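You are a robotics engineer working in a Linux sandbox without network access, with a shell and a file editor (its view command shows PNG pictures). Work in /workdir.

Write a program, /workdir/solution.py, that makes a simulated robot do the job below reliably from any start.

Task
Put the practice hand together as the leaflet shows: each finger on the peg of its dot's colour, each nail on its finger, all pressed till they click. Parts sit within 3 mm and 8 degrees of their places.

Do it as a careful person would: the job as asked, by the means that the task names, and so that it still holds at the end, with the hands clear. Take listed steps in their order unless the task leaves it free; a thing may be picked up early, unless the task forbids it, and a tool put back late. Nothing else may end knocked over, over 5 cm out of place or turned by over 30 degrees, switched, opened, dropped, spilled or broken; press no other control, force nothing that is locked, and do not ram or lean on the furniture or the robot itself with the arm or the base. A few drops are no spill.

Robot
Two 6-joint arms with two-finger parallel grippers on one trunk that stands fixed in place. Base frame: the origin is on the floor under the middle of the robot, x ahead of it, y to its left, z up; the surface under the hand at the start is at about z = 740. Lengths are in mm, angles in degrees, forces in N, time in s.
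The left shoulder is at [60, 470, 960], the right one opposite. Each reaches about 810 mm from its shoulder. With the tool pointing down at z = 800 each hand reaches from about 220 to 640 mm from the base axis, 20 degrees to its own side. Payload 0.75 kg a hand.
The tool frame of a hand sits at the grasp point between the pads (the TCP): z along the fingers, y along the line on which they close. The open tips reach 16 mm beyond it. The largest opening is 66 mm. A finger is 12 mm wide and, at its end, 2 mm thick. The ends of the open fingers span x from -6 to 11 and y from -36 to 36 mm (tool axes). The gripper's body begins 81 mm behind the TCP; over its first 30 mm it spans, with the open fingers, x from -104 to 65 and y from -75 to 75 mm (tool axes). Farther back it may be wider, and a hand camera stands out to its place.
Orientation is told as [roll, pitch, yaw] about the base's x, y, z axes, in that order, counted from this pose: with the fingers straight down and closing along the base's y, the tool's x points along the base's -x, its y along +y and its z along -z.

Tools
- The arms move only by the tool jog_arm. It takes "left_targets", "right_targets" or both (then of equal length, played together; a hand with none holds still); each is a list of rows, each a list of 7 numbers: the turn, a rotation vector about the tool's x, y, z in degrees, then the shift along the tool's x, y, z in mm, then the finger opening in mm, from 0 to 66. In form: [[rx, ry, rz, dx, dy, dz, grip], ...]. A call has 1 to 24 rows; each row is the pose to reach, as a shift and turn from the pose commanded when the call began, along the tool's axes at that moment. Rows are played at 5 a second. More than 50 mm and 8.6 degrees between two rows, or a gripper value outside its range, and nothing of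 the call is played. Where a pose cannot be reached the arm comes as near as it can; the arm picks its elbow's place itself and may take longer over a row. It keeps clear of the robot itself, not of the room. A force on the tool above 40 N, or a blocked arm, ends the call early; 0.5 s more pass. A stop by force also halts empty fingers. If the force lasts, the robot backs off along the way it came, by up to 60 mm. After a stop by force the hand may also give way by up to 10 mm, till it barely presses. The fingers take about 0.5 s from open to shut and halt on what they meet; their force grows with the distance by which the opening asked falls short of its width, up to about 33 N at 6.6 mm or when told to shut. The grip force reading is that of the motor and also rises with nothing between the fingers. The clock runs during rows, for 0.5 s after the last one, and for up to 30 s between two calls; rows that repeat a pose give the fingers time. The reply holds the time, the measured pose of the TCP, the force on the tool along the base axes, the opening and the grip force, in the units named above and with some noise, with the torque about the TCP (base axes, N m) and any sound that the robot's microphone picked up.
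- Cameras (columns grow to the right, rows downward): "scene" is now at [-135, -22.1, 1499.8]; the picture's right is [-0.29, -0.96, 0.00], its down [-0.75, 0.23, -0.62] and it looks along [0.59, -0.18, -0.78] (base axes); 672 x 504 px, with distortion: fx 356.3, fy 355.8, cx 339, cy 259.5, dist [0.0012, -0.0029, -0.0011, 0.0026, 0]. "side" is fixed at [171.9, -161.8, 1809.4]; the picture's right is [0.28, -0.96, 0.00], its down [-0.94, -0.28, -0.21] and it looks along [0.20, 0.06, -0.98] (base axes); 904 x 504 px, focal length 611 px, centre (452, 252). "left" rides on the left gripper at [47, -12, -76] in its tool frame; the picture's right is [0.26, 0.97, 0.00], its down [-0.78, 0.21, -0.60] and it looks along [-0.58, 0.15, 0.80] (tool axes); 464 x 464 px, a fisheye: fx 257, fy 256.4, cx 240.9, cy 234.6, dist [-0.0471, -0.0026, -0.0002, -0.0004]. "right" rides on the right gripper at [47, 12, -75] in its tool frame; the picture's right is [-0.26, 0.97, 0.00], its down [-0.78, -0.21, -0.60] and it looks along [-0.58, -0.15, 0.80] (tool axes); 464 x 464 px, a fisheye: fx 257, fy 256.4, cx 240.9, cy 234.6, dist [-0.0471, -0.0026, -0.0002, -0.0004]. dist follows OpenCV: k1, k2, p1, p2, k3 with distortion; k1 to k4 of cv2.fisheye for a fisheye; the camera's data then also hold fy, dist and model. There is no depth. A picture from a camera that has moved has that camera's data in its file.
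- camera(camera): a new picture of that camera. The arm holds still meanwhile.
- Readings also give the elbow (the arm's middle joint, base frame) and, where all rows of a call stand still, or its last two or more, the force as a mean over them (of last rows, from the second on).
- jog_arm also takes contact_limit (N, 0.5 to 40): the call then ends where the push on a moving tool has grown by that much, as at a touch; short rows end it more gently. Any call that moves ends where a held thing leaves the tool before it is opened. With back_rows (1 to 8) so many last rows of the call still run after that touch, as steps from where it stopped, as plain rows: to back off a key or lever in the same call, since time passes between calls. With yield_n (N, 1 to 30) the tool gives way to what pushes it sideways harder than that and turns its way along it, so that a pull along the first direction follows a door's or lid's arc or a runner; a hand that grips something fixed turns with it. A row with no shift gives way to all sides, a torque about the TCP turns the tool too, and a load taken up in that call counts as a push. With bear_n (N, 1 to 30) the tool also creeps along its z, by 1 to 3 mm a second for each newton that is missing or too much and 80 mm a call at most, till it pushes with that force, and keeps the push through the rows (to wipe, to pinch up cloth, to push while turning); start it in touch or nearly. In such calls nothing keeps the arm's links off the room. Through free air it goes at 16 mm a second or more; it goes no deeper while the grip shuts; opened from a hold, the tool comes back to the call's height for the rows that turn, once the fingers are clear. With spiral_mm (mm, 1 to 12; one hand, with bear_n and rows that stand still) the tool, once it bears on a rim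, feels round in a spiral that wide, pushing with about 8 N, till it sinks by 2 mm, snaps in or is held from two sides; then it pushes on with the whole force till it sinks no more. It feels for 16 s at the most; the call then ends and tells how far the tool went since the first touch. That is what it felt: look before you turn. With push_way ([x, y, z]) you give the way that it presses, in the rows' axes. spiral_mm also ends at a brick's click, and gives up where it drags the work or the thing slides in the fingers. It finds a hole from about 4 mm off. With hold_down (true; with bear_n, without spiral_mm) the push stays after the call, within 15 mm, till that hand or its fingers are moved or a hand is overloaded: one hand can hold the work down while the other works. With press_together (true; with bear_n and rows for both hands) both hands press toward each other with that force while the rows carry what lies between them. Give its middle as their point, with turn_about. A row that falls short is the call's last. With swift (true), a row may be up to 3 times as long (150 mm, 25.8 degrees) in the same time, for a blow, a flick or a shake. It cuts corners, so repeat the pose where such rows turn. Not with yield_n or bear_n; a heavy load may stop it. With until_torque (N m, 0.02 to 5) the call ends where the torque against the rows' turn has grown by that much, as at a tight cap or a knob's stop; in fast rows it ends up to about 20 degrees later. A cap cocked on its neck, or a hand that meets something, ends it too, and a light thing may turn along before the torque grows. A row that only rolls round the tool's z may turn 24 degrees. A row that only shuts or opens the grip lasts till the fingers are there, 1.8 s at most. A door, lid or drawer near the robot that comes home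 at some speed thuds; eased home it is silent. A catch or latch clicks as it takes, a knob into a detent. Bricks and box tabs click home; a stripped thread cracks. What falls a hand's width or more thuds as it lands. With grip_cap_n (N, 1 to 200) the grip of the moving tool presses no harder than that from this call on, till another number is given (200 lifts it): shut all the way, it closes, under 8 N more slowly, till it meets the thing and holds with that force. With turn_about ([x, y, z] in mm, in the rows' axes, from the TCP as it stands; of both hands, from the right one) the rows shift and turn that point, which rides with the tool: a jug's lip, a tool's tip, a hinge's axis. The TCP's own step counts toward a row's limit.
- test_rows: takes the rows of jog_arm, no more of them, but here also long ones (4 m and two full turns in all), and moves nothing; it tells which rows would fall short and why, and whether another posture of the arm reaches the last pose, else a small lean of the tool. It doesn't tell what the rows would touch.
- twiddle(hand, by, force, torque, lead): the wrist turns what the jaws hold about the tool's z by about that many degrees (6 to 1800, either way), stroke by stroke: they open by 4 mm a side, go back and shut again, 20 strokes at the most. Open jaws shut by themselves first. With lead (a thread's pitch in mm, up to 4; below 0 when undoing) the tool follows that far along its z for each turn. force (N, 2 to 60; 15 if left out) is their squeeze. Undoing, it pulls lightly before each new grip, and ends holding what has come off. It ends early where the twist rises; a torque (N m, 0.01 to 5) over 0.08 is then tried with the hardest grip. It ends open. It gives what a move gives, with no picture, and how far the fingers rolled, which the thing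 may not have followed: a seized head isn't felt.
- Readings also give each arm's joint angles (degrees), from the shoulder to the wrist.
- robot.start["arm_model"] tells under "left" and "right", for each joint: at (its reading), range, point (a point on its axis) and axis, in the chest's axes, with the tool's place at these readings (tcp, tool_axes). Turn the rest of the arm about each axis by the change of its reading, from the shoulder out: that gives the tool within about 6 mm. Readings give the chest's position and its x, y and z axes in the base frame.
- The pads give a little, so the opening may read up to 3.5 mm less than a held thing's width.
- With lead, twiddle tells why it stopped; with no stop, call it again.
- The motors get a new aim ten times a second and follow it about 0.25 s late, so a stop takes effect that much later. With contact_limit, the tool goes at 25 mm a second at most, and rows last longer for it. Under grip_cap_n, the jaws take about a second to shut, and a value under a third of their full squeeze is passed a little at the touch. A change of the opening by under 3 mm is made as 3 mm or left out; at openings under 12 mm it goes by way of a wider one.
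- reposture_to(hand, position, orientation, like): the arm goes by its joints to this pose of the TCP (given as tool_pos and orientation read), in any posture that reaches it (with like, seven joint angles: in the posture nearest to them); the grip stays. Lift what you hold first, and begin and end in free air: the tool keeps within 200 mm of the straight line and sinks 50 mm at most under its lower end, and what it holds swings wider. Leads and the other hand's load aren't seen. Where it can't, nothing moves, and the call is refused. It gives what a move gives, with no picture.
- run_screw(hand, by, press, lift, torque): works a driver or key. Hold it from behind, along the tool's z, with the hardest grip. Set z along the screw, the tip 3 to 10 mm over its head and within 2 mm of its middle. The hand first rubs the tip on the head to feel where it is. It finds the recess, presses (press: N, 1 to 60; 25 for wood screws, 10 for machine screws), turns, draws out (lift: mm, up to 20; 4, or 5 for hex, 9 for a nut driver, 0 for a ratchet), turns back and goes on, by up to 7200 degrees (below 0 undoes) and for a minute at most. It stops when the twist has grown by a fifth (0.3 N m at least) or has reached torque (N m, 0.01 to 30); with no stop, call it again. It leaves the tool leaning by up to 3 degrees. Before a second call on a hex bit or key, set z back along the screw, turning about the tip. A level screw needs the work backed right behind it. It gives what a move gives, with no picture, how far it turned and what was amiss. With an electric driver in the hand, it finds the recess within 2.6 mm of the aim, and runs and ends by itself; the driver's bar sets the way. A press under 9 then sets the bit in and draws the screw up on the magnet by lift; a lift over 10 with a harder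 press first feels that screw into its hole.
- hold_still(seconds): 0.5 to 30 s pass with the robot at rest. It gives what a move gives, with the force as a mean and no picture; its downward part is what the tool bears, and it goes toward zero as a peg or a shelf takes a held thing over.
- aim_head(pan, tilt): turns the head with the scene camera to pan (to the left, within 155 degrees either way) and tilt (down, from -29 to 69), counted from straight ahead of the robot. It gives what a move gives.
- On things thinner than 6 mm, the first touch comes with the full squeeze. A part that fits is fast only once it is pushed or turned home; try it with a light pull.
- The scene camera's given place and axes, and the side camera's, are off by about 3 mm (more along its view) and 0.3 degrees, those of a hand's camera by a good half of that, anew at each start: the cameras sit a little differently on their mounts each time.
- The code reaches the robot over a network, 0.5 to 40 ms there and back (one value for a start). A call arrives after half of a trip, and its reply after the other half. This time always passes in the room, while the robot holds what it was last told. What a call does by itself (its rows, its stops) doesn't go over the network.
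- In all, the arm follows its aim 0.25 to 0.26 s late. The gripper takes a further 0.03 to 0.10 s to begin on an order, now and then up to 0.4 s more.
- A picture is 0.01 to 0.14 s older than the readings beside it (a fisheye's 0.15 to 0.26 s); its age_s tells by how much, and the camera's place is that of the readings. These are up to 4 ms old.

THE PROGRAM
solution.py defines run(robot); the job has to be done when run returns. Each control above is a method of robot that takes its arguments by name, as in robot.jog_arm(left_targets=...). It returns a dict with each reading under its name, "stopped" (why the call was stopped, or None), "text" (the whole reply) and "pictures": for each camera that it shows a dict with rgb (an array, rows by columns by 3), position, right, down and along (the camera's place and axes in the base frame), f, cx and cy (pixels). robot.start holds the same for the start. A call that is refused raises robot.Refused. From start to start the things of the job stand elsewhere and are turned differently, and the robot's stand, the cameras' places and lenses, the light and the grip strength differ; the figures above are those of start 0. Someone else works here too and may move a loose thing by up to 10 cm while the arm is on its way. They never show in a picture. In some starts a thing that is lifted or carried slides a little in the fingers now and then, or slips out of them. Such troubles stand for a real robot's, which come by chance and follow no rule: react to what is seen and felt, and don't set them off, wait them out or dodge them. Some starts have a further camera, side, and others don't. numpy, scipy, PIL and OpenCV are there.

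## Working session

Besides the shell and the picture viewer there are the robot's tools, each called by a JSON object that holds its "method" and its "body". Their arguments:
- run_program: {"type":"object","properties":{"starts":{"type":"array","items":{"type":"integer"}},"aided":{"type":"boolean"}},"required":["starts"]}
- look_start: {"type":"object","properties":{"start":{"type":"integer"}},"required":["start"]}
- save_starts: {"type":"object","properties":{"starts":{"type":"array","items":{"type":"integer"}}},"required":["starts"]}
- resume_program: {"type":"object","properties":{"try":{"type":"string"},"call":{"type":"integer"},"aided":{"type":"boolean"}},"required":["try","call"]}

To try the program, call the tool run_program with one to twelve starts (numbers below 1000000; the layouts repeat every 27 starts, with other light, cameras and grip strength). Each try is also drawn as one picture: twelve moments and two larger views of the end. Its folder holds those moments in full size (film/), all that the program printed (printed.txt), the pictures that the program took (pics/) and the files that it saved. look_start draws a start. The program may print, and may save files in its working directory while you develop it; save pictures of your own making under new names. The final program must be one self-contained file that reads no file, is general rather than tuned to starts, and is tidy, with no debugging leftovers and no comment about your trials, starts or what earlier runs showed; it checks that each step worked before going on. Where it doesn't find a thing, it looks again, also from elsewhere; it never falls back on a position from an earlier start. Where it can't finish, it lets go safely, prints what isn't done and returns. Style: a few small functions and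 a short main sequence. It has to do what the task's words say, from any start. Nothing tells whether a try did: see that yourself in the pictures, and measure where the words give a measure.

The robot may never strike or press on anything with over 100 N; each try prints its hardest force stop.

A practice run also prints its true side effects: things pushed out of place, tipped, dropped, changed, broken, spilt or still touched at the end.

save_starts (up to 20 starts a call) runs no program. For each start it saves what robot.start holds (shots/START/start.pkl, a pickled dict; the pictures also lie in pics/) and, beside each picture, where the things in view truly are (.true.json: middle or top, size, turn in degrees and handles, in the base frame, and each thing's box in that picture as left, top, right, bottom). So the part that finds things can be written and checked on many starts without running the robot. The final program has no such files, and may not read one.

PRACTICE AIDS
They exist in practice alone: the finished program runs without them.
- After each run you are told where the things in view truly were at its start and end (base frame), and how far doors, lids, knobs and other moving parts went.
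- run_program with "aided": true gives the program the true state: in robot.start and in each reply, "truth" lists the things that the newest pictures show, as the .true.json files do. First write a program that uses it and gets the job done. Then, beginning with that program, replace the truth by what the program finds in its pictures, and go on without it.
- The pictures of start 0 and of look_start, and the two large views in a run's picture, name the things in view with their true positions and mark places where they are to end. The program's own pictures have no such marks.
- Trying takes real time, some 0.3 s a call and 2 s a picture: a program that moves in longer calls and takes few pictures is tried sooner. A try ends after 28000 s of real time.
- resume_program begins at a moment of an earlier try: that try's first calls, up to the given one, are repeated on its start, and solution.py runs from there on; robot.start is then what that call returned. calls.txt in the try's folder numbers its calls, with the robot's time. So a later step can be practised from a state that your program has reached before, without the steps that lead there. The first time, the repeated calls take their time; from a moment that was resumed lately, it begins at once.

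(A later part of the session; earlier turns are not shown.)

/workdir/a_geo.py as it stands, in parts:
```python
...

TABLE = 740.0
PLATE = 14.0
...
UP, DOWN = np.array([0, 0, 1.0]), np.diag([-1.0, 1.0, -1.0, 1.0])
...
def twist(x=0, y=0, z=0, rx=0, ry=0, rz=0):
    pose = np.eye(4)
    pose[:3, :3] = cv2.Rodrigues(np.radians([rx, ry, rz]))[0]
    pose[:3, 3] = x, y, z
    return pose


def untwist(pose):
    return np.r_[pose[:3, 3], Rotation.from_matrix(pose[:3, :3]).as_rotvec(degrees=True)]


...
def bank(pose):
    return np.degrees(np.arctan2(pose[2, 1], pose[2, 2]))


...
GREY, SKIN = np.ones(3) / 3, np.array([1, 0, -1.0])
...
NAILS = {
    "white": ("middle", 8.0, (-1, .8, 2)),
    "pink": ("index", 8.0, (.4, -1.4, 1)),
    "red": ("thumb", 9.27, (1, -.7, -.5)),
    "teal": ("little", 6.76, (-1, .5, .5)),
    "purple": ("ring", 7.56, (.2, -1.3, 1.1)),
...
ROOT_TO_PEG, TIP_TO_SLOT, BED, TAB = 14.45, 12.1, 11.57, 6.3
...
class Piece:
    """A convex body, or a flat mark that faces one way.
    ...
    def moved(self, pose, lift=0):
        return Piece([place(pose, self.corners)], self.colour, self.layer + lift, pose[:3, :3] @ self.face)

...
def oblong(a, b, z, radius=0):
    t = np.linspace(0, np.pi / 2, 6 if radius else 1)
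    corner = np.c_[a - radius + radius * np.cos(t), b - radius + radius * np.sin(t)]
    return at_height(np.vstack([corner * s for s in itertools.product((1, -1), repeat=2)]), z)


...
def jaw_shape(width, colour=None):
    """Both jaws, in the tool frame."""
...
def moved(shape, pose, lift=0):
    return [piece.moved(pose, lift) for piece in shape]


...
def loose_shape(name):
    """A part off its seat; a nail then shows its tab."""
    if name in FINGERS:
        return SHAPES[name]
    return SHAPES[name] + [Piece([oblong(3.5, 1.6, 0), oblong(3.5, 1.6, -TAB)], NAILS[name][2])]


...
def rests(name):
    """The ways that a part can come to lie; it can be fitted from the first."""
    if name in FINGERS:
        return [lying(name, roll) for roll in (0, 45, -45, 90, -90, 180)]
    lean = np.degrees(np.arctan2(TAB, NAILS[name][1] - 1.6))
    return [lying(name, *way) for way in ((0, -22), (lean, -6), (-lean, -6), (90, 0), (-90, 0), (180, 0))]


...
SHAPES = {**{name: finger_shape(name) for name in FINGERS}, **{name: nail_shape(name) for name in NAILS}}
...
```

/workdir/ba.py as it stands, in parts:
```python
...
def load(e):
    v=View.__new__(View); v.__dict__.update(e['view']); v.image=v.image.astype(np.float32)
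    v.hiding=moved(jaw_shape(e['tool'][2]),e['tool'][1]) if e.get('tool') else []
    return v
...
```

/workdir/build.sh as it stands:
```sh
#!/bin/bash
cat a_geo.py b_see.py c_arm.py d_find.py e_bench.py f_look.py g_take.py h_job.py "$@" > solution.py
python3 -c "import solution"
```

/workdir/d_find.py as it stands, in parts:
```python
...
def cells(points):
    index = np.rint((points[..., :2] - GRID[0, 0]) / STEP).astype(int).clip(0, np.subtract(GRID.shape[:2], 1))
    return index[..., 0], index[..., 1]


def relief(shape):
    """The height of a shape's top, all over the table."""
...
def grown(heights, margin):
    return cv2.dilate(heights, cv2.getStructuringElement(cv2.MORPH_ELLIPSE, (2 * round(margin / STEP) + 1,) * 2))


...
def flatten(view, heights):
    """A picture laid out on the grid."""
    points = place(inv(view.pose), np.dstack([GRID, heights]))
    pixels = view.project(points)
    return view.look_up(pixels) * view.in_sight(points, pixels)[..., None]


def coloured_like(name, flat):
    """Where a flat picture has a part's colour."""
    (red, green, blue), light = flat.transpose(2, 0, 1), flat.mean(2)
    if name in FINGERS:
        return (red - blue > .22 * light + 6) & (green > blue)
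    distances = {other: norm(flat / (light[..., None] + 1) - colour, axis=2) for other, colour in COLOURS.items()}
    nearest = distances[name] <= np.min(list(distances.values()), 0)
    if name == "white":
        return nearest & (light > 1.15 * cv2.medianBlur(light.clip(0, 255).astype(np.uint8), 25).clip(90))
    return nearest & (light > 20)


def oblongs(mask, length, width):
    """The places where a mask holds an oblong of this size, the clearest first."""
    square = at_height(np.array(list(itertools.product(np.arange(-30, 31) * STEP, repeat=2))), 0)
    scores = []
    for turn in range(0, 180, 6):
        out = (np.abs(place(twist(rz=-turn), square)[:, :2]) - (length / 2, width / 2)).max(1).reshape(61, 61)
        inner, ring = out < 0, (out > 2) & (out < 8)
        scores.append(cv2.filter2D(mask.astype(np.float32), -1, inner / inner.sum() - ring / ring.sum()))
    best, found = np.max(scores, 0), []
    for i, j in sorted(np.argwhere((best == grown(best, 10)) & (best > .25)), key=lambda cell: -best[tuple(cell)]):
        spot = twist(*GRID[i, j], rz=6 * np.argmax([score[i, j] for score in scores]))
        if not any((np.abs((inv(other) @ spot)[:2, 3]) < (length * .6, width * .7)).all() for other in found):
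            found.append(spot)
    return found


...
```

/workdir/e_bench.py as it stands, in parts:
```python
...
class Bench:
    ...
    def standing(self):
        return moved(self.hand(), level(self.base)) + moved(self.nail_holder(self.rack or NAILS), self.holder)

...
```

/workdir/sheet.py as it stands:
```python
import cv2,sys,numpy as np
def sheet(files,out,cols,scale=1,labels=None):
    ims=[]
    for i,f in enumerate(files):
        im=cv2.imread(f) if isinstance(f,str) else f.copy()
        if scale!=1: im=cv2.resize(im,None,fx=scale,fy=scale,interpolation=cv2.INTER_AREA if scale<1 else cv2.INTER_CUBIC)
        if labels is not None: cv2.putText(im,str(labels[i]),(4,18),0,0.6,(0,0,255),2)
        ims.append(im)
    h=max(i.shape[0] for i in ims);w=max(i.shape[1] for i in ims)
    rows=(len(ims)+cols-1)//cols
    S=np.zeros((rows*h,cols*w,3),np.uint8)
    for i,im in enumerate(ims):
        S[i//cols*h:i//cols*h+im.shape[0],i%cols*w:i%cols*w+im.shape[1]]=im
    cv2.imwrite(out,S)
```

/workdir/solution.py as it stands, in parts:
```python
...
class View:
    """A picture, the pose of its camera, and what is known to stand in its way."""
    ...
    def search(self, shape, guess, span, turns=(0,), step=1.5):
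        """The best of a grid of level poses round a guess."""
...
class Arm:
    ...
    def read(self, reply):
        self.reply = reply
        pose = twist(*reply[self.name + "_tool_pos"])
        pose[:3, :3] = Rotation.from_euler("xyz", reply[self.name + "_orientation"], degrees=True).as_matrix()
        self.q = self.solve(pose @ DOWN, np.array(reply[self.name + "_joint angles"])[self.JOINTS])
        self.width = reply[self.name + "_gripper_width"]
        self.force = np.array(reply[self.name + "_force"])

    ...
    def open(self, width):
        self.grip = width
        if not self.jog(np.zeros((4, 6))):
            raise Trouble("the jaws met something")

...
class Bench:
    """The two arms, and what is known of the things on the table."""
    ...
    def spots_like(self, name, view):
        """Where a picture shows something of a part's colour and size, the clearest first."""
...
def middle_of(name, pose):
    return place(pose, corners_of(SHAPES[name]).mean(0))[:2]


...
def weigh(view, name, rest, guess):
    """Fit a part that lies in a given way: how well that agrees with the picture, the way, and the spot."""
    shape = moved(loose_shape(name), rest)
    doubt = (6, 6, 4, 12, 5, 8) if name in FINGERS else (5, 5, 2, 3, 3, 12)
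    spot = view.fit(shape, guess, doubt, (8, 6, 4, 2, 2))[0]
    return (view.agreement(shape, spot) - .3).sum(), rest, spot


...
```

View /workdir/view/a.png

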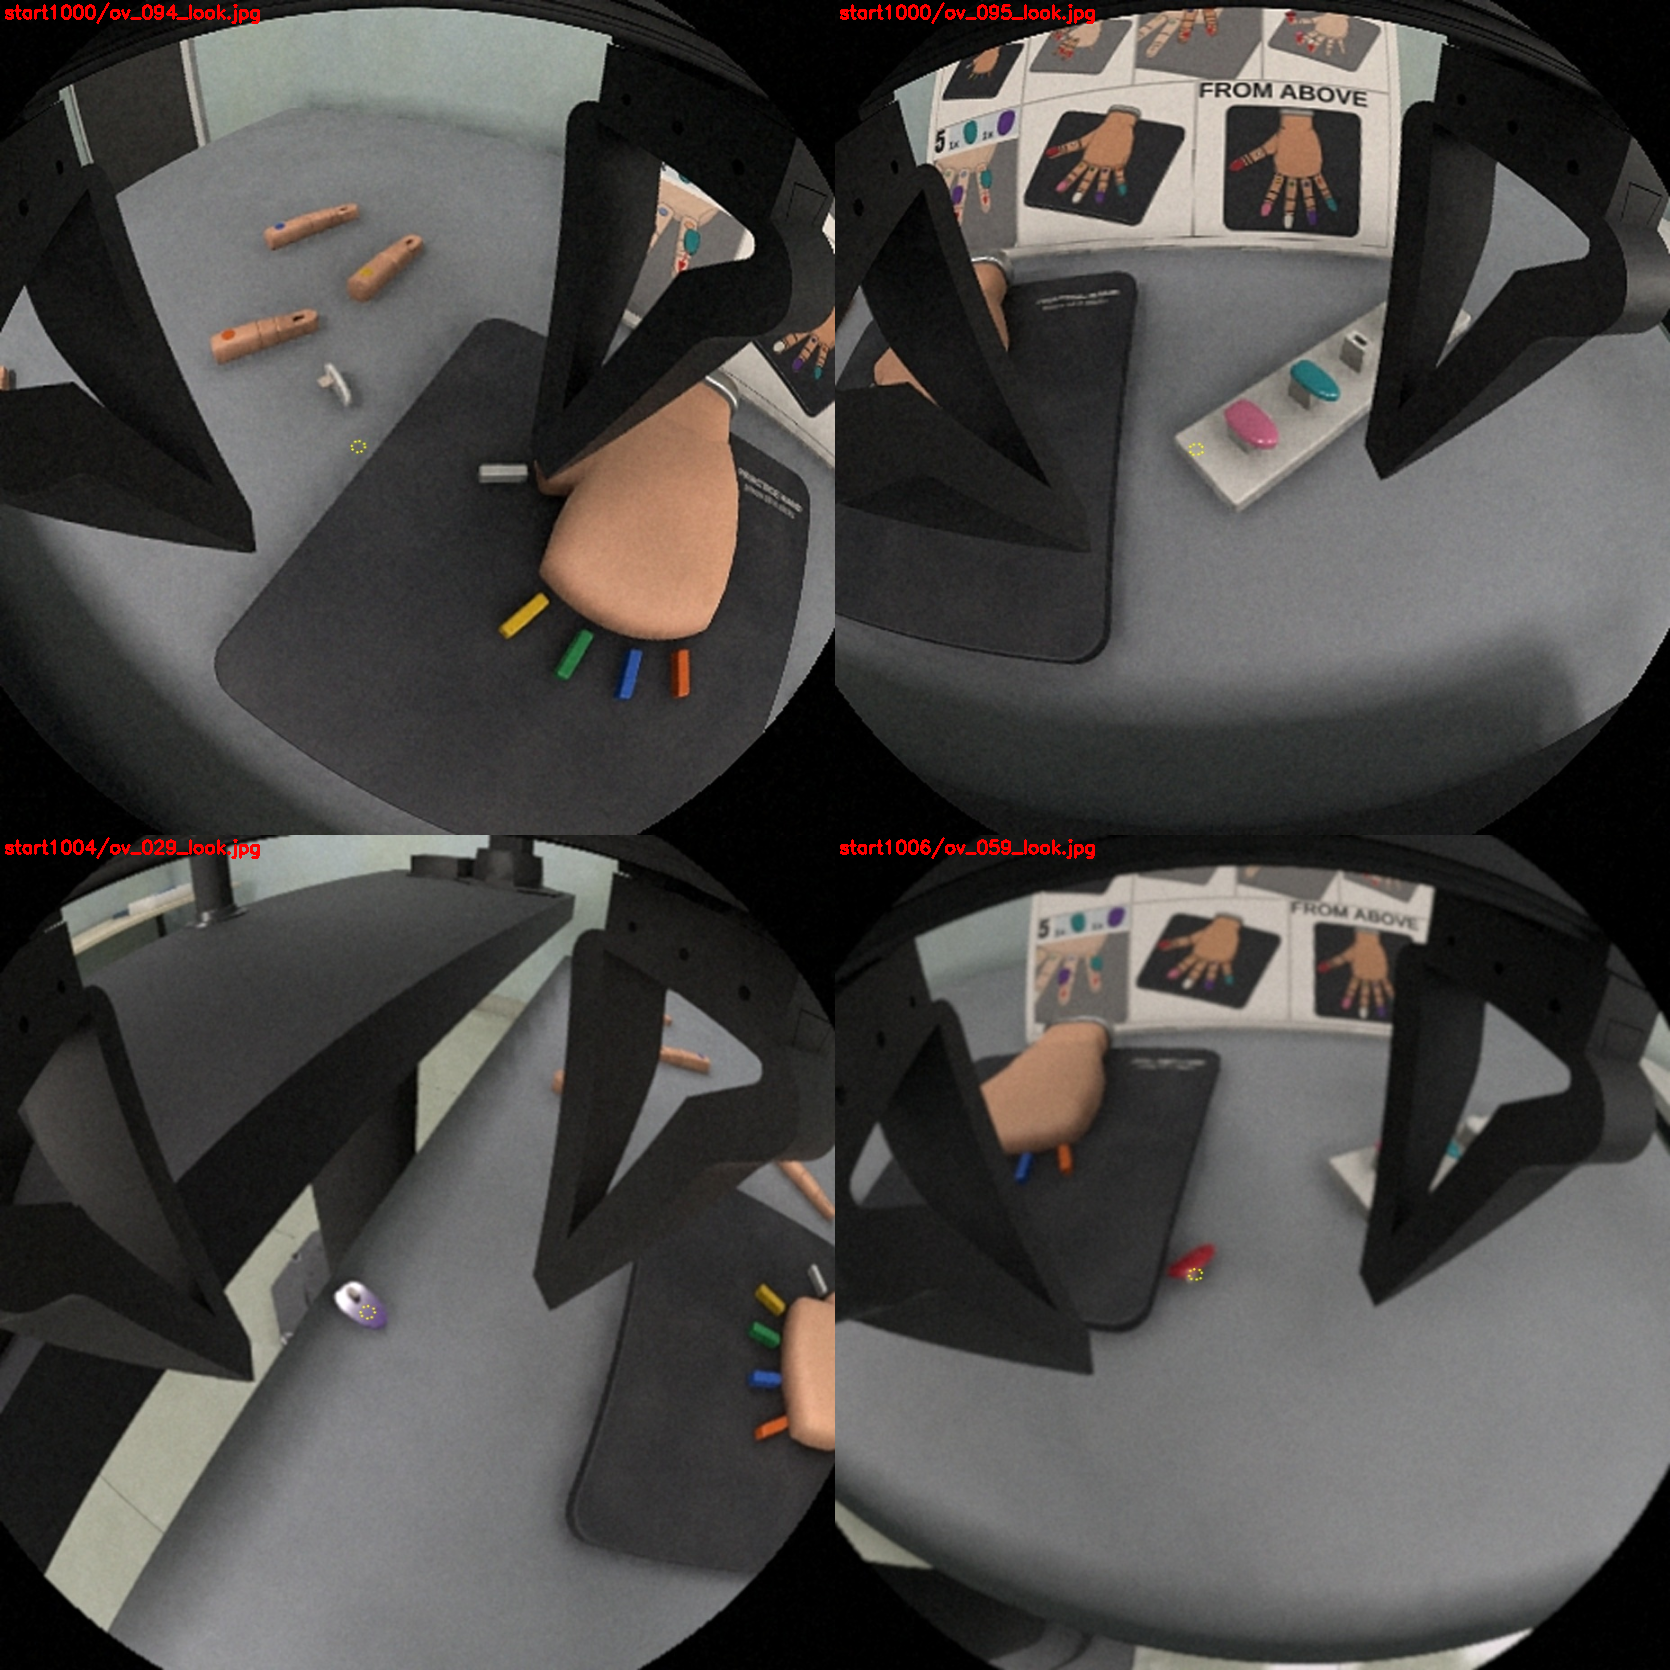

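```bash
cd /workdir && python3 - <<'E'
import re
s=open('a_geo.py').read()
s=s.replace("""    return SHAPES[name] + [Piece([oblong(3.5, 1.6, 0), oblong(3.5, 1.6, -TAB)], NAILS[name][2])]
""","""    return moved(SHAPES[name], np.diag([1.013] * 3 + [1])) + [Piece([oblong(3.5, 1.6, 0), oblong(3.5, 1.6, -TAB)], GREY)]
""")
open('a_geo.py','w').write(s)
E
./build.sh; cat > v10.py <<'E'
import pickle,glob,re,sys,numpy as np
from solution import *
def view_of(e):
    v=View.__new__(View); v.__dict__.update(e['view']); v.image=v.image.astype(np.float32)
    v.hiding=moved(jaw_shape(e['tool'][2]),e['tool'][1]) if e['tool'] else []
    return v
def bench_for(d,L,upto):
    b=Bench.__new__(Bench); b.mounted={}; b.rack=None; b.last_seen={}; b.leaflet=None; b.loose=[]
    for e in L[:upto+1]:
        for who,n,g,p,s in e['fits']:
            if n=='base' and s>.6: b.base=p
            if who=='find_holder' and s>.6: b.holder=p
    return b
cases=[]
for d in sorted(glob.glob('runs/039_*')+glob.glob('runs/038_*')):
    L=pickle.load(open(d+'/log.pkl','rb')); txt=open(d+'/log.txt').read()
    name=re.search(r'RESULT (\w+)',txt).group(1)
    for i,e in enumerate(L):
        for who,n,g,p,s in e['fits']:
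            if who=='examine': cases.append((d,L,i-1,name,p,True)); cases.append((d,L,i,name,p,True))
extra={'runs/039_start1000':(94,'white',twist(399,-80,748,rz=60)@twist(rx=90)),'runs/039_start1004':(29,'purple',twist(222,-362,744,rx=180)),'runs/039_start1006':(59,'red',twist(385,-338,744,rx=180))}
for d,(i,n,p) in extra.items(): cases.append((d,pickle.load(open(d+'/log.pkl','rb')),i,n,p,False))
if __name__=='__main__':
  for d,L,i,name,p,known in cases:
    b=bench_for(d,L,i); b.last_seen={name:0}; v=view_of(L[i]); mid=middle_of(name,p)
    sp=b.spots_like(name,v); ds=[norm(s[:2,3]-mid) for s in sp]
    line=f'{d[5:]} {i} {name} bank {bank(p):.0f} n{len(sp)} '
    if ds and min(ds)<15:
        s=sp[int(np.argmin(ds))]
        fits=sorted((weigh(v,name,r,s@twist(rz=t)) for r in rests(name) for t in (0,180)),key=first)[::-1]
        line+=f'rank {np.argmin(ds)} d {min(ds):.0f} '+str([(round(f[0]),round(bank(f[2]@f[1])),round(norm(untwist(inv(p)@f[2]@f[1])[3:]))) for f in fits[:3]])
    else: line+='NO SPOT'
    print(line)
E
python3 v10.py
```

```text
038_start1000 13 white bank 45 n33 rank 5 d 0 [(17, 44, 1), (8, 90, 178), (6, 91, 47)]
038_start1000 14 white bank 45 n58 rank 21 d 2 [(30, 44, 2), (16, -44, 166), (14, -89, 172)]
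038_start1000 17 white bank 0 n24 rank 3 d 1 [(19, 0, 0), (11, 45, 50), (6, -179, 159)]
038_start1000 18 white bank 0 n58 rank 4 d 2 [(26, -1, 3), (0, 180, 178), (-1, -44, 159)]
038_start1000 25 white bank -45 n37 rank 3 d 1 [(25, -45, 1), (20, 45, 89), (14, -44, 168)]
038_start1000 26 white bank -45 n40 rank 1 d 3 [(34, -45, 1), (11, 45, 172), (8, -43, 166)]
038_start1002 13 teal bank 180 n1 rank 0 d 1 [(20, -180, 1), (11, 0, 178), (7, -90, 90)]
038_start1002 14 teal bank 180 n0 NO SPOT
038_start1002 16 teal bank 180 n1 rank 0 d 1 [(20, -180, 1), (11, 0, 177), (9, -180, 173)]
038_start1002 17 teal bank 180 n0 NO SPOT
038_start1002 19 teal bank 180 n1 rank 0 d 1 [(21, -180, 2), (10, 0, 179), (9, -51, 129)]
038_start1002 20 teal bank 180 n0 NO SPOT
038_start1002 22 teal bank 180 n1 rank 0 d 1 [(19, -180, 0), (9, -180, 173), (8, 51, 177)]
038_start1002 23 teal bank 180 n0 NO SPOT
038_start1004 13 purple bank 47 n2 rank 0 d 2 [(19, 47, 1), (18, 180, 133), (15, 0, 51)]
038_start1004 14 purple bank 47 n1 rank 0 d 3 [(32, 47, 1), (23, -178, 135), (22, 1, 50)]
038_start1004 17 purple bank 0 n2 rank 0 d 4 [(24, 0, 1), (17, -180, 179), (9, -46, 48)]
038_start1004 18 purple bank 0 n1 rank 0 d 1 [(36, 46, 50), (34, 0, 1), (28, -179, 177)]
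038_start1004 24 purple bank 180 n1 rank 0 d 1 [(30, 180, 2), (21, -46, 134), (19, 0, 179)]
038_start1004 25 purple bank 180 n1 rank 0 d 1 [(34, -180, 1), (22, -46, 134), (13, 46, 175)]
038_start1004 27 purple bank 180 n1 rank 0 d 1 [(32, -180, 1), (23, -46, 134), (17, 0, 179)]
038_start1004 28 purple bank 180 n1 rank 0 d 1 [(32, -180, 0), (25, -46, 134), (17, 1, 177)]
038_start1004 30 purple bank 180 n1 rank 0 d 1 [(29, -180, 2), (20, 0, 179), (20, -46, 134)]
038_start1004 31 purple bank 180 n1 rank 0 d 1 [(34, -180, 1), (22, -46, 134), (14, 1, 178)]
038_start1004 33 purple bank 180 n1 rank 0 d 1 [(32, -180, 2), (25, -46, 134), (19, 0, 179)]
038_start1004 34 purple bank 180 n1 rank 0 d 1 [(33, 180, 1), (25, -46, 134), (16, 1, 178)]
038_start1006 13 red bank 0 n1 rank 0 d 1 [(13, 180, 177), (9, 0, 5), (2, 180, 159)]
038_start1006 14 red bank 0 n1 rank 0 d 1 [(18, 0, 2), (6, 40, 47), (4, 0, 139)]
038_start1006 17 red bank 0 n1 rank 0 d 1 [(21, 180, 177), (20, 0, 2), (7, -180, 159)]
038_start1006 18 red bank 0 n1 rank 0 d 2 [(24, 0, 2), (23, 179, 178), (8, -40, 155)]
038_start1006 23 red bank 0 n1 rank 0 d 6 [(23, 0, 3), (18, -180, 177), (8, -40, 45)]
038_start1006 24 red bank 0 n1 rank 0 d 4 [(37, 0, 0), (17, -180, 180), (10, 40, 177)]
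038_start1006 30 red bank 180 n1 rank 0 d 2 [(25, -179, 1), (13, -40, 140), (13, 0, 178)]
038_start1006 31 red bank 180 n1 rank 0 d 2 [(35, -180, 1), (11, 0, 180), (4, 38, 178)]
038_start1006 35 red bank 180 n1 rank 0 d 4 [(23, -180, 5), (11, 39, 142), (8, -39, 179)]
038_start1006 36 red bank 180 n0 NO SPOT
038_start1006 38 red bank 180 n1 rank 0 d 2 [(26, -180, 5), (15, 39, 142), (10, -39, 178)]
038_start1006 39 red bank 180 n0 NO SPOT
038_start1006 41 red bank 180 n1 rank 0 d 2 [(22, -180, 3), (11, 0, 179), (10, 39, 142)]
038_start1006 42 red bank 180 n0 NO SPOT
039_start1000 13 white bank -45 n39 rank 0 d 2 [(26, -45, 2), (12, 180, 135), (9, -45, 175)]
039_start1000 14 white bank -45 n57 rank 0 d 2 [(31, -45, 1), (25, 178, 137), (16, -1, 48)]
039_start1000 17 white bank 0 n40 rank 4 d 1 [(20, 0, 0), (10, -45, 51), (3, 45, 178)]
039_start1000 18 white bank 0 n59 rank 0 d 1 [(32, 1, 1), (23, -179, 178), (1, -91, 150)]
039_start1000 24 white bank -45 n27 rank 0 d 2 [(22, -45, 1), (10, 180, 136), (6, -45, 174)]
039_start1000 25 white bank -45 n60 rank 0 d 3 [(35, -45, 1), (29, 178, 137), (20, -1, 49)]
039_start1000 28 white bank 0 n28 rank 3 d 1 [(22, 0, 0), (12, -45, 50), (3, 45, 179)]
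039_start1000 29 white bank 0 n56 rank 0 d 1 [(34, 0, 0), (27, -179, 178), (10, 180, 159)]
039_start1000 34 white bank 180 n38 rank 0 d 1 [(30, -180, 1), (24, -45, 135), (16, 0, 178)]
039_start1000 35 white bank 180 n42 rank 0 d 1 [(38, -179, 1), (27, -45, 135), (9, 2, 177)]
039_start1000 38 white bank 90 n30 rank 6 d 6 [(24, 89, 1), (21, -90, 180), (8, -44, 134)]
039_start1000 39 white bank 90 n27 rank 1 d 6 [(37, 90, 0), (31, -91, 179), (10, 91, 175)]
039_start1000 42 white bank 45 n32 rank 1 d 1 [(17, 45, 3), (13, 44, 165), (12, -45, 173)]
039_start1000 43 white bank 45 n14 rank 4 d 4 [(26, 1, 50), (24, 45, 1), (20, -179, 136)]
039_start1000 46 white bank 0 n41 rank 0 d 2 [(21, 0, 1), (14, 180, 179), (13, 43, 46)]
039_start1000 47 white bank 0 n14 rank 0 d 3 [(30, -1, 1), (20, 46, 52), (18, 180, 178)]
039_start1000 55 white bank 180 n22 rank 0 d 0 [(26, 180, 1), (11, 0, 180), (6, 180, 176)]
039_start1000 56 white bank 180 n51 rank 1 d 0 [(34, -179, 1), (12, -46, 134), (12, 180, 169)]
039_start1000 62 white bank 180 n21 rank 2 d 1 [(31, -180, 1), (22, -45, 135), (9, 0, 179)]
039_start1000 63 white bank 180 n42 rank 0 d 1 [(32, -178, 2), (14, 1, 176), (14, -45, 135)]
039_start1000 66 white bank 90 n36 rank 23 d 5 [(18, 91, 2), (1, 44, 46), (-5, -45, 135)]
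039_start1000 67 white bank 90 n27 rank 21 d 4 [(23, 88, 2), (2, -45, 134), (-4, 45, 50)]
039_start1000 70 white bank 45 n25 rank 7 d 4 [(8, 44, 4), (6, -90, 134), (1, 89, 170)]
039_start1000 71 white bank 45 n22 rank 8 d 4 [(14, 44, 167), (7, -180, 170), (0, -45, 180)]
039_start1000 74 white bank 0 n23 rank 0 d 2 [(24, 0, 1), (17, 180, 179), (7, 44, 46)]
039_start1000 75 white bank 0 n22 rank 0 d 4 [(30, 0, 1), (18, 180, 179), (16, 43, 45)]
039_start1000 80 white bank 180 n38 rank 1 d 1 [(30, -180, 1), (10, -180, 180), (9, 0, 179)]
039_start1000 81 white bank 180 n16 rank 0 d 1 [(36, -178, 2), (14, -46, 134), (8, 1, 177)]
039_start1000 85 white bank 180 n32 rank 0 d 2 [(29, -180, 2), (17, -45, 135), (6, 180, 175)]
039_start1000 86 white bank 180 n21 rank 0 d 1 [(28, -178, 2), (12, -45, 135), (9, 1, 177)]
039_start1000 90 white bank 180 n36 rank 9 d 1 [(16, -180, 1), (10, -45, 135), (4, 45, 136)]
039_start1000 91 white bank 180 n20 rank 4 d 1 [(18, -180, 1), (6, 0, 178), (6, 90, 174)]
039_start1002 14 teal bank 180 n1 rank 0 d 1 [(21, -180, 1), (15, -51, 129), (13, 0, 179)]
039_start1002 15 teal bank 180 n0 NO SPOT
039_start1002 18 teal bank 180 n1 rank 0 d 2 [(18, -179, 1), (15, 0, 177), (11, -51, 129)]
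039_start1002 19 teal bank 180 n1 rank 0 d 1 [(33, 180, 0), (29, 0, 178), (25, -50, 130)]
039_start1002 22 teal bank 90 n1 rank 0 d 3 [(17, 90, 2), (11, 90, 176), (9, -89, 179)]
039_start1002 23 teal bank 90 n1 rank 0 d 2 [(25, 91, 1), (15, -89, 179), (15, 91, 176)]
039_start1002 26 teal bank 90 n1 rank 0 d 3 [(12, 90, 1), (12, 91, 176), (7, -90, 179)]
039_start1002 27 teal bank 90 n1 rank 0 d 0 [(19, 91, 1), (13, 90, 176), (13, -89, 179)]
039_start1002 30 teal bank 90 n1 rank 0 d 3 [(15, 90, 3), (11, 90, 175), (9, -91, 179)]
039_start1002 31 teal bank 90 n1 rank 0 d 0 [(21, 91, 1), (13, -89, 179), (13, 91, 177)]
039_start1004 13 purple bank 0 n1 rank 0 d 4 [(24, 46, 49), (24, 0, 0), (17, -180, 178)]
039_start1004 14 purple bank 0 n1 rank 0 d 2 [(28, 1, 1), (25, -180, 177), (15, 48, 53)]
039_start1004 19 purple bank 180 n1 rank 0 d 1 [(34, 180, 2), (25, -46, 134), (24, 0, 178)]
039_start1004 20 purple bank 180 n1 rank 0 d 1 [(33, 180, 1), (24, -47, 134), (18, 0, 178)]
039_start1004 24 purple bank 180 n1 rank 0 d 1 [(23, -180, 2), (21, 0, 178), (15, -47, 134)]
039_start1004 25 purple bank 180 n1 rank 0 d 1 [(12, -180, 3), (6, 0, 179), (4, 0, 159)]
039_start1006 13 red bank 0 n1 rank 0 d 1 [(17, 179, 178), (15, 0, 2), (8, 180, 159)]
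039_start1006 14 red bank 0 n1 rank 0 d 3 [(32, 0, 1), (25, 179, 178), (9, -40, 156)]
039_start1006 17 red bank 0 n1 rank 0 d 2 [(24, 179, 177), (18, 0, 3), (7, 180, 159)]
039_start1006 18 red bank 0 n1 rank 0 d 2 [(29, 179, 178), (28, 0, 1), (6, -40, 157)]
039_start1006 23 red bank 0 n1 rank 0 d 4 [(24, 0, 3), (23, -39, 43), (13, 180, 178)]
039_start1006 24 red bank 0 n1 rank 0 d 4 [(39, 0, 0), (21, -180, 180), (8, -40, 158)]
039_start1006 27 red bank 0 n1 rank 0 d 6 [(24, 0, 6), (3, -180, 159), (0, -180, 180)]
039_start1006 28 red bank 0 n1 rank 0 d 4 [(43, 0, 1), (29, -38, 42), (20, 180, 178)]
039_start1006 33 red bank 180 n1 rank 0 d 2 [(26, 1, 176), (25, -179, 2), (8, -180, 164)]
039_start1006 34 red bank 180 n1 rank 0 d 2 [(42, -179, 2), (23, 0, 178), (13, -40, 140)]
039_start1006 37 red bank 90 n1 rank 0 d 3 [(15, -89, 179), (14, 91, 2), (10, 91, 176)]
039_start1006 38 red bank 90 n1 rank 0 d 1 [(19, -89, 179), (19, 91, 1), (17, -37, 127)]
039_start1006 41 red bank 39 n1 rank 0 d 4 [(34, 40, 0), (17, 1, 43), (16, -179, 142)]
039_start1006 42 red bank 39 n1 rank 0 d 5 [(38, 39, 0), (15, -178, 142), (6, -40, 175)]
039_start1006 45 red bank 0 n1 rank 0 d 3 [(26, 0, 1), (25, 40, 45), (21, -179, 177)]
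039_start1006 46 red bank 0 n1 rank 0 d 1 [(36, 0, 2), (27, 180, 177), (8, 0, 170)]
039_start1000 94 white bank 90 n40 rank 18 d 10 [(5, -90, 180), (1, 90, 9), (1, 45, 47)]
039_start1004 29 purple bank 180 n0 NO SPOT
039_start1006 59 red bank 180 n1 rank 0 d 8 [(9, 39, 162), (-3, -40, 141), (-4, 180, 15)]
```

```bash
cd /workdir && python3 - <<'E'
s=open('a_geo.py').read()
s=s.replace("""    return moved(SHAPES[name], np.diag([1.013] * 3 + [1])) + [Piece([oblong(3.5, 1.6, 0), oblong(3.5, 1.6, -TAB)], GREY)]
""","""    tab = [oblong(3.5, 1.6, 0), oblong(3.5, 1.6, -TAB)]
    on_nail = Piece(tab, -np.array(NAILS[name][2]), 1, -UP)
    return moved(SHAPES[name], np.diag([1.013] * 3 + [1])) + [Piece(tab, GREY)] + ([on_nail.moved(twist(), .5)] if TRY else [])
""")
s=s.replace("TABLE = 740.0","import os; TRY=int(os.environ.get('TRY',0))\nTABLE = 740.0")
open('a_geo.py','w').write(s)
s=open('d_find.py').read()
s=s.replace("""        return nearest & (light > 1.15 * cv2.medianBlur(light.clip(0, 255).astype(np.uint8), 25).clip(90))
""","""        return nearest & (light > 1.12 * grown(-grown(-cv2.blur(light, (3, 3)), 14), 14).clip(90))
""")
s=s.replace("(best > .25)","(best > .15)")
open('d_find.py','w').write(s)
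s=open('v10.py').read()
s=s.replace("    print(line)","""    if 'NO' in line or not known: print(line)
    else: res.append((name,len(sp),np.argmin(ds),fits[0][0],fits[0][0]-fits[1][0] if norm(untwist(inv(p)@fits[0][2]@fits[0][1])[3:])<12 else -1))
  r=np.array([x[1:] for x in res]); w=np.array([x[0]=='white' for x in res])
  print('white n',r[w,0].mean(),'rank',r[w,1].mean(),r[w,1].max(),'other n',r[~w,0].mean(),'wrong',(r[w,3]<0).sum(),(r[~w,3]<0).sum(),'close',(r[:,3]<5).sum(),'score',r[:,2].mean(),np.sort(r[:,2])[:6].round())""").replace("if __name__=='__main__':","res=[]\nif __name__=='__main__':")
open('v10.py','w').write(s)
E
./build.sh; (TRY=0 python3 v10.py > /tmp/a.txt &  TRY=1 python3 v10.py > /tmp/b.txt; wait); cat /tmp/a.txt /tmp/b.txt
```

```text
038_start1002 14 teal bank 180 n0 NO SPOT
038_start1002 17 teal bank 180 n0 NO SPOT
038_start1002 20 teal bank 180 n0 NO SPOT
038_start1002 23 teal bank 180 n0 NO SPOT
038_start1006 36 red bank 180 n0 NO SPOT
038_start1006 39 red bank 180 n0 NO SPOT
038_start1006 42 red bank 180 n0 NO SPOT
039_start1002 15 teal bank 180 n0 NO SPOT
039_start1000 94 white bank 90 n49 rank 20 d 12 [(2, -90, 180), (-2, -45, 134), (-3, 90, 12)]
039_start1004 29 purple bank 180 n0 NO SPOT
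039_start1006 59 red bank 180 n1 rank 0 d 8 [(9, 39, 162), (-3, -40, 141), (-4, 180, 15)]
white n 51.5 rank 4.368421052631579 40.0 other n 1.0344827586206897 wrong 1 10 close 24 score 26.3395206835945 [ 8. 12. 12. 13. 15. 15.]
038_start1002 14 teal bank 180 n0 NO SPOT
038_start1002 17 teal bank 180 n0 NO SPOT
038_start1002 20 teal bank 180 n0 NO SPOT
038_start1002 23 teal bank 180 n0 NO SPOT
038_start1006 36 red bank 180 n0 NO SPOT
038_start1006 39 red bank 180 n0 NO SPOT
038_start1006 42 red bank 180 n0 NO SPOT
039_start1002 15 teal bank 180 n0 NO SPOT
039_start1000 94 white bank 90 n49 rank 20 d 12 [(1, -90, 180), (-2, -45, 134), (-3, 180, 161)]
039_start1004 29 purple bank 180 n0 NO SPOT
039_start1006 59 red bank 180 n1 rank 0 d 8 [(9, 39, 162), (-3, -40, 141), (-6, 90, 90)]
white n 51.5 rank 4.368421052631579 40.0 other n 1.0344827586206897 wrong 1 2 close 16 score 28.05605725501945 [ 8.  9.  9. 12. 12. 14.]
```

```bash
cd /workdir && python3 - <<'E'
s=open('a_geo.py').read()
s=s.replace("import os; TRY=int(os.environ.get('TRY',0))\n","")
s=s.replace("""    on_nail = Piece(tab, -np.array(NAILS[name][2]), 1, -UP)
    return moved(SHAPES[name], np.diag([1.013] * 3 + [1])) + [Piece(tab, GREY)] + ([on_nail.moved(twist(), .5)] if TRY else [])
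""","""    shell = moved(SHAPES[name], np.diag([1.013] * 3 + [1]))
    return shell + [Piece(tab, GREY), Piece(tab, -shell[0].colour, 1.5, -UP)]
""")
open('a_geo.py','w').write(s)
E
./build.sh; python3 - <<'E'
from v10 import *
from sheet import sheet
ims=[]
for d,L,i,name,p,known in cases:
    if (d[5:],i) in (('039_start1000',94),('039_start1000',66),('039_start1000',70),('039_start1000',38),('039_start1002',15),('039_start1004',29)):
        b=bench_for(d,L,i); v=view_of(L[i]); floor=cv2.medianBlur(relief(b.standing()),5); flat=flatten(v,floor+4); m=coloured_like(name,flat)
        a,c=cells(middle_of(name,p)); a=max(a,50)
        for im in (flat[...,::-1].clip(0,255).astype(np.uint8),np.dstack([m*255]*3).astype(np.uint8)):
            ims.append(cv2.resize(im[a-50:a+50,c-50:c+50],None,fx=4,fy=4,interpolation=cv2.INTER_NEAREST))
sheet(ims,'view/a.png',4,1,['']*len(ims))
E
```

```text
(no output)
```

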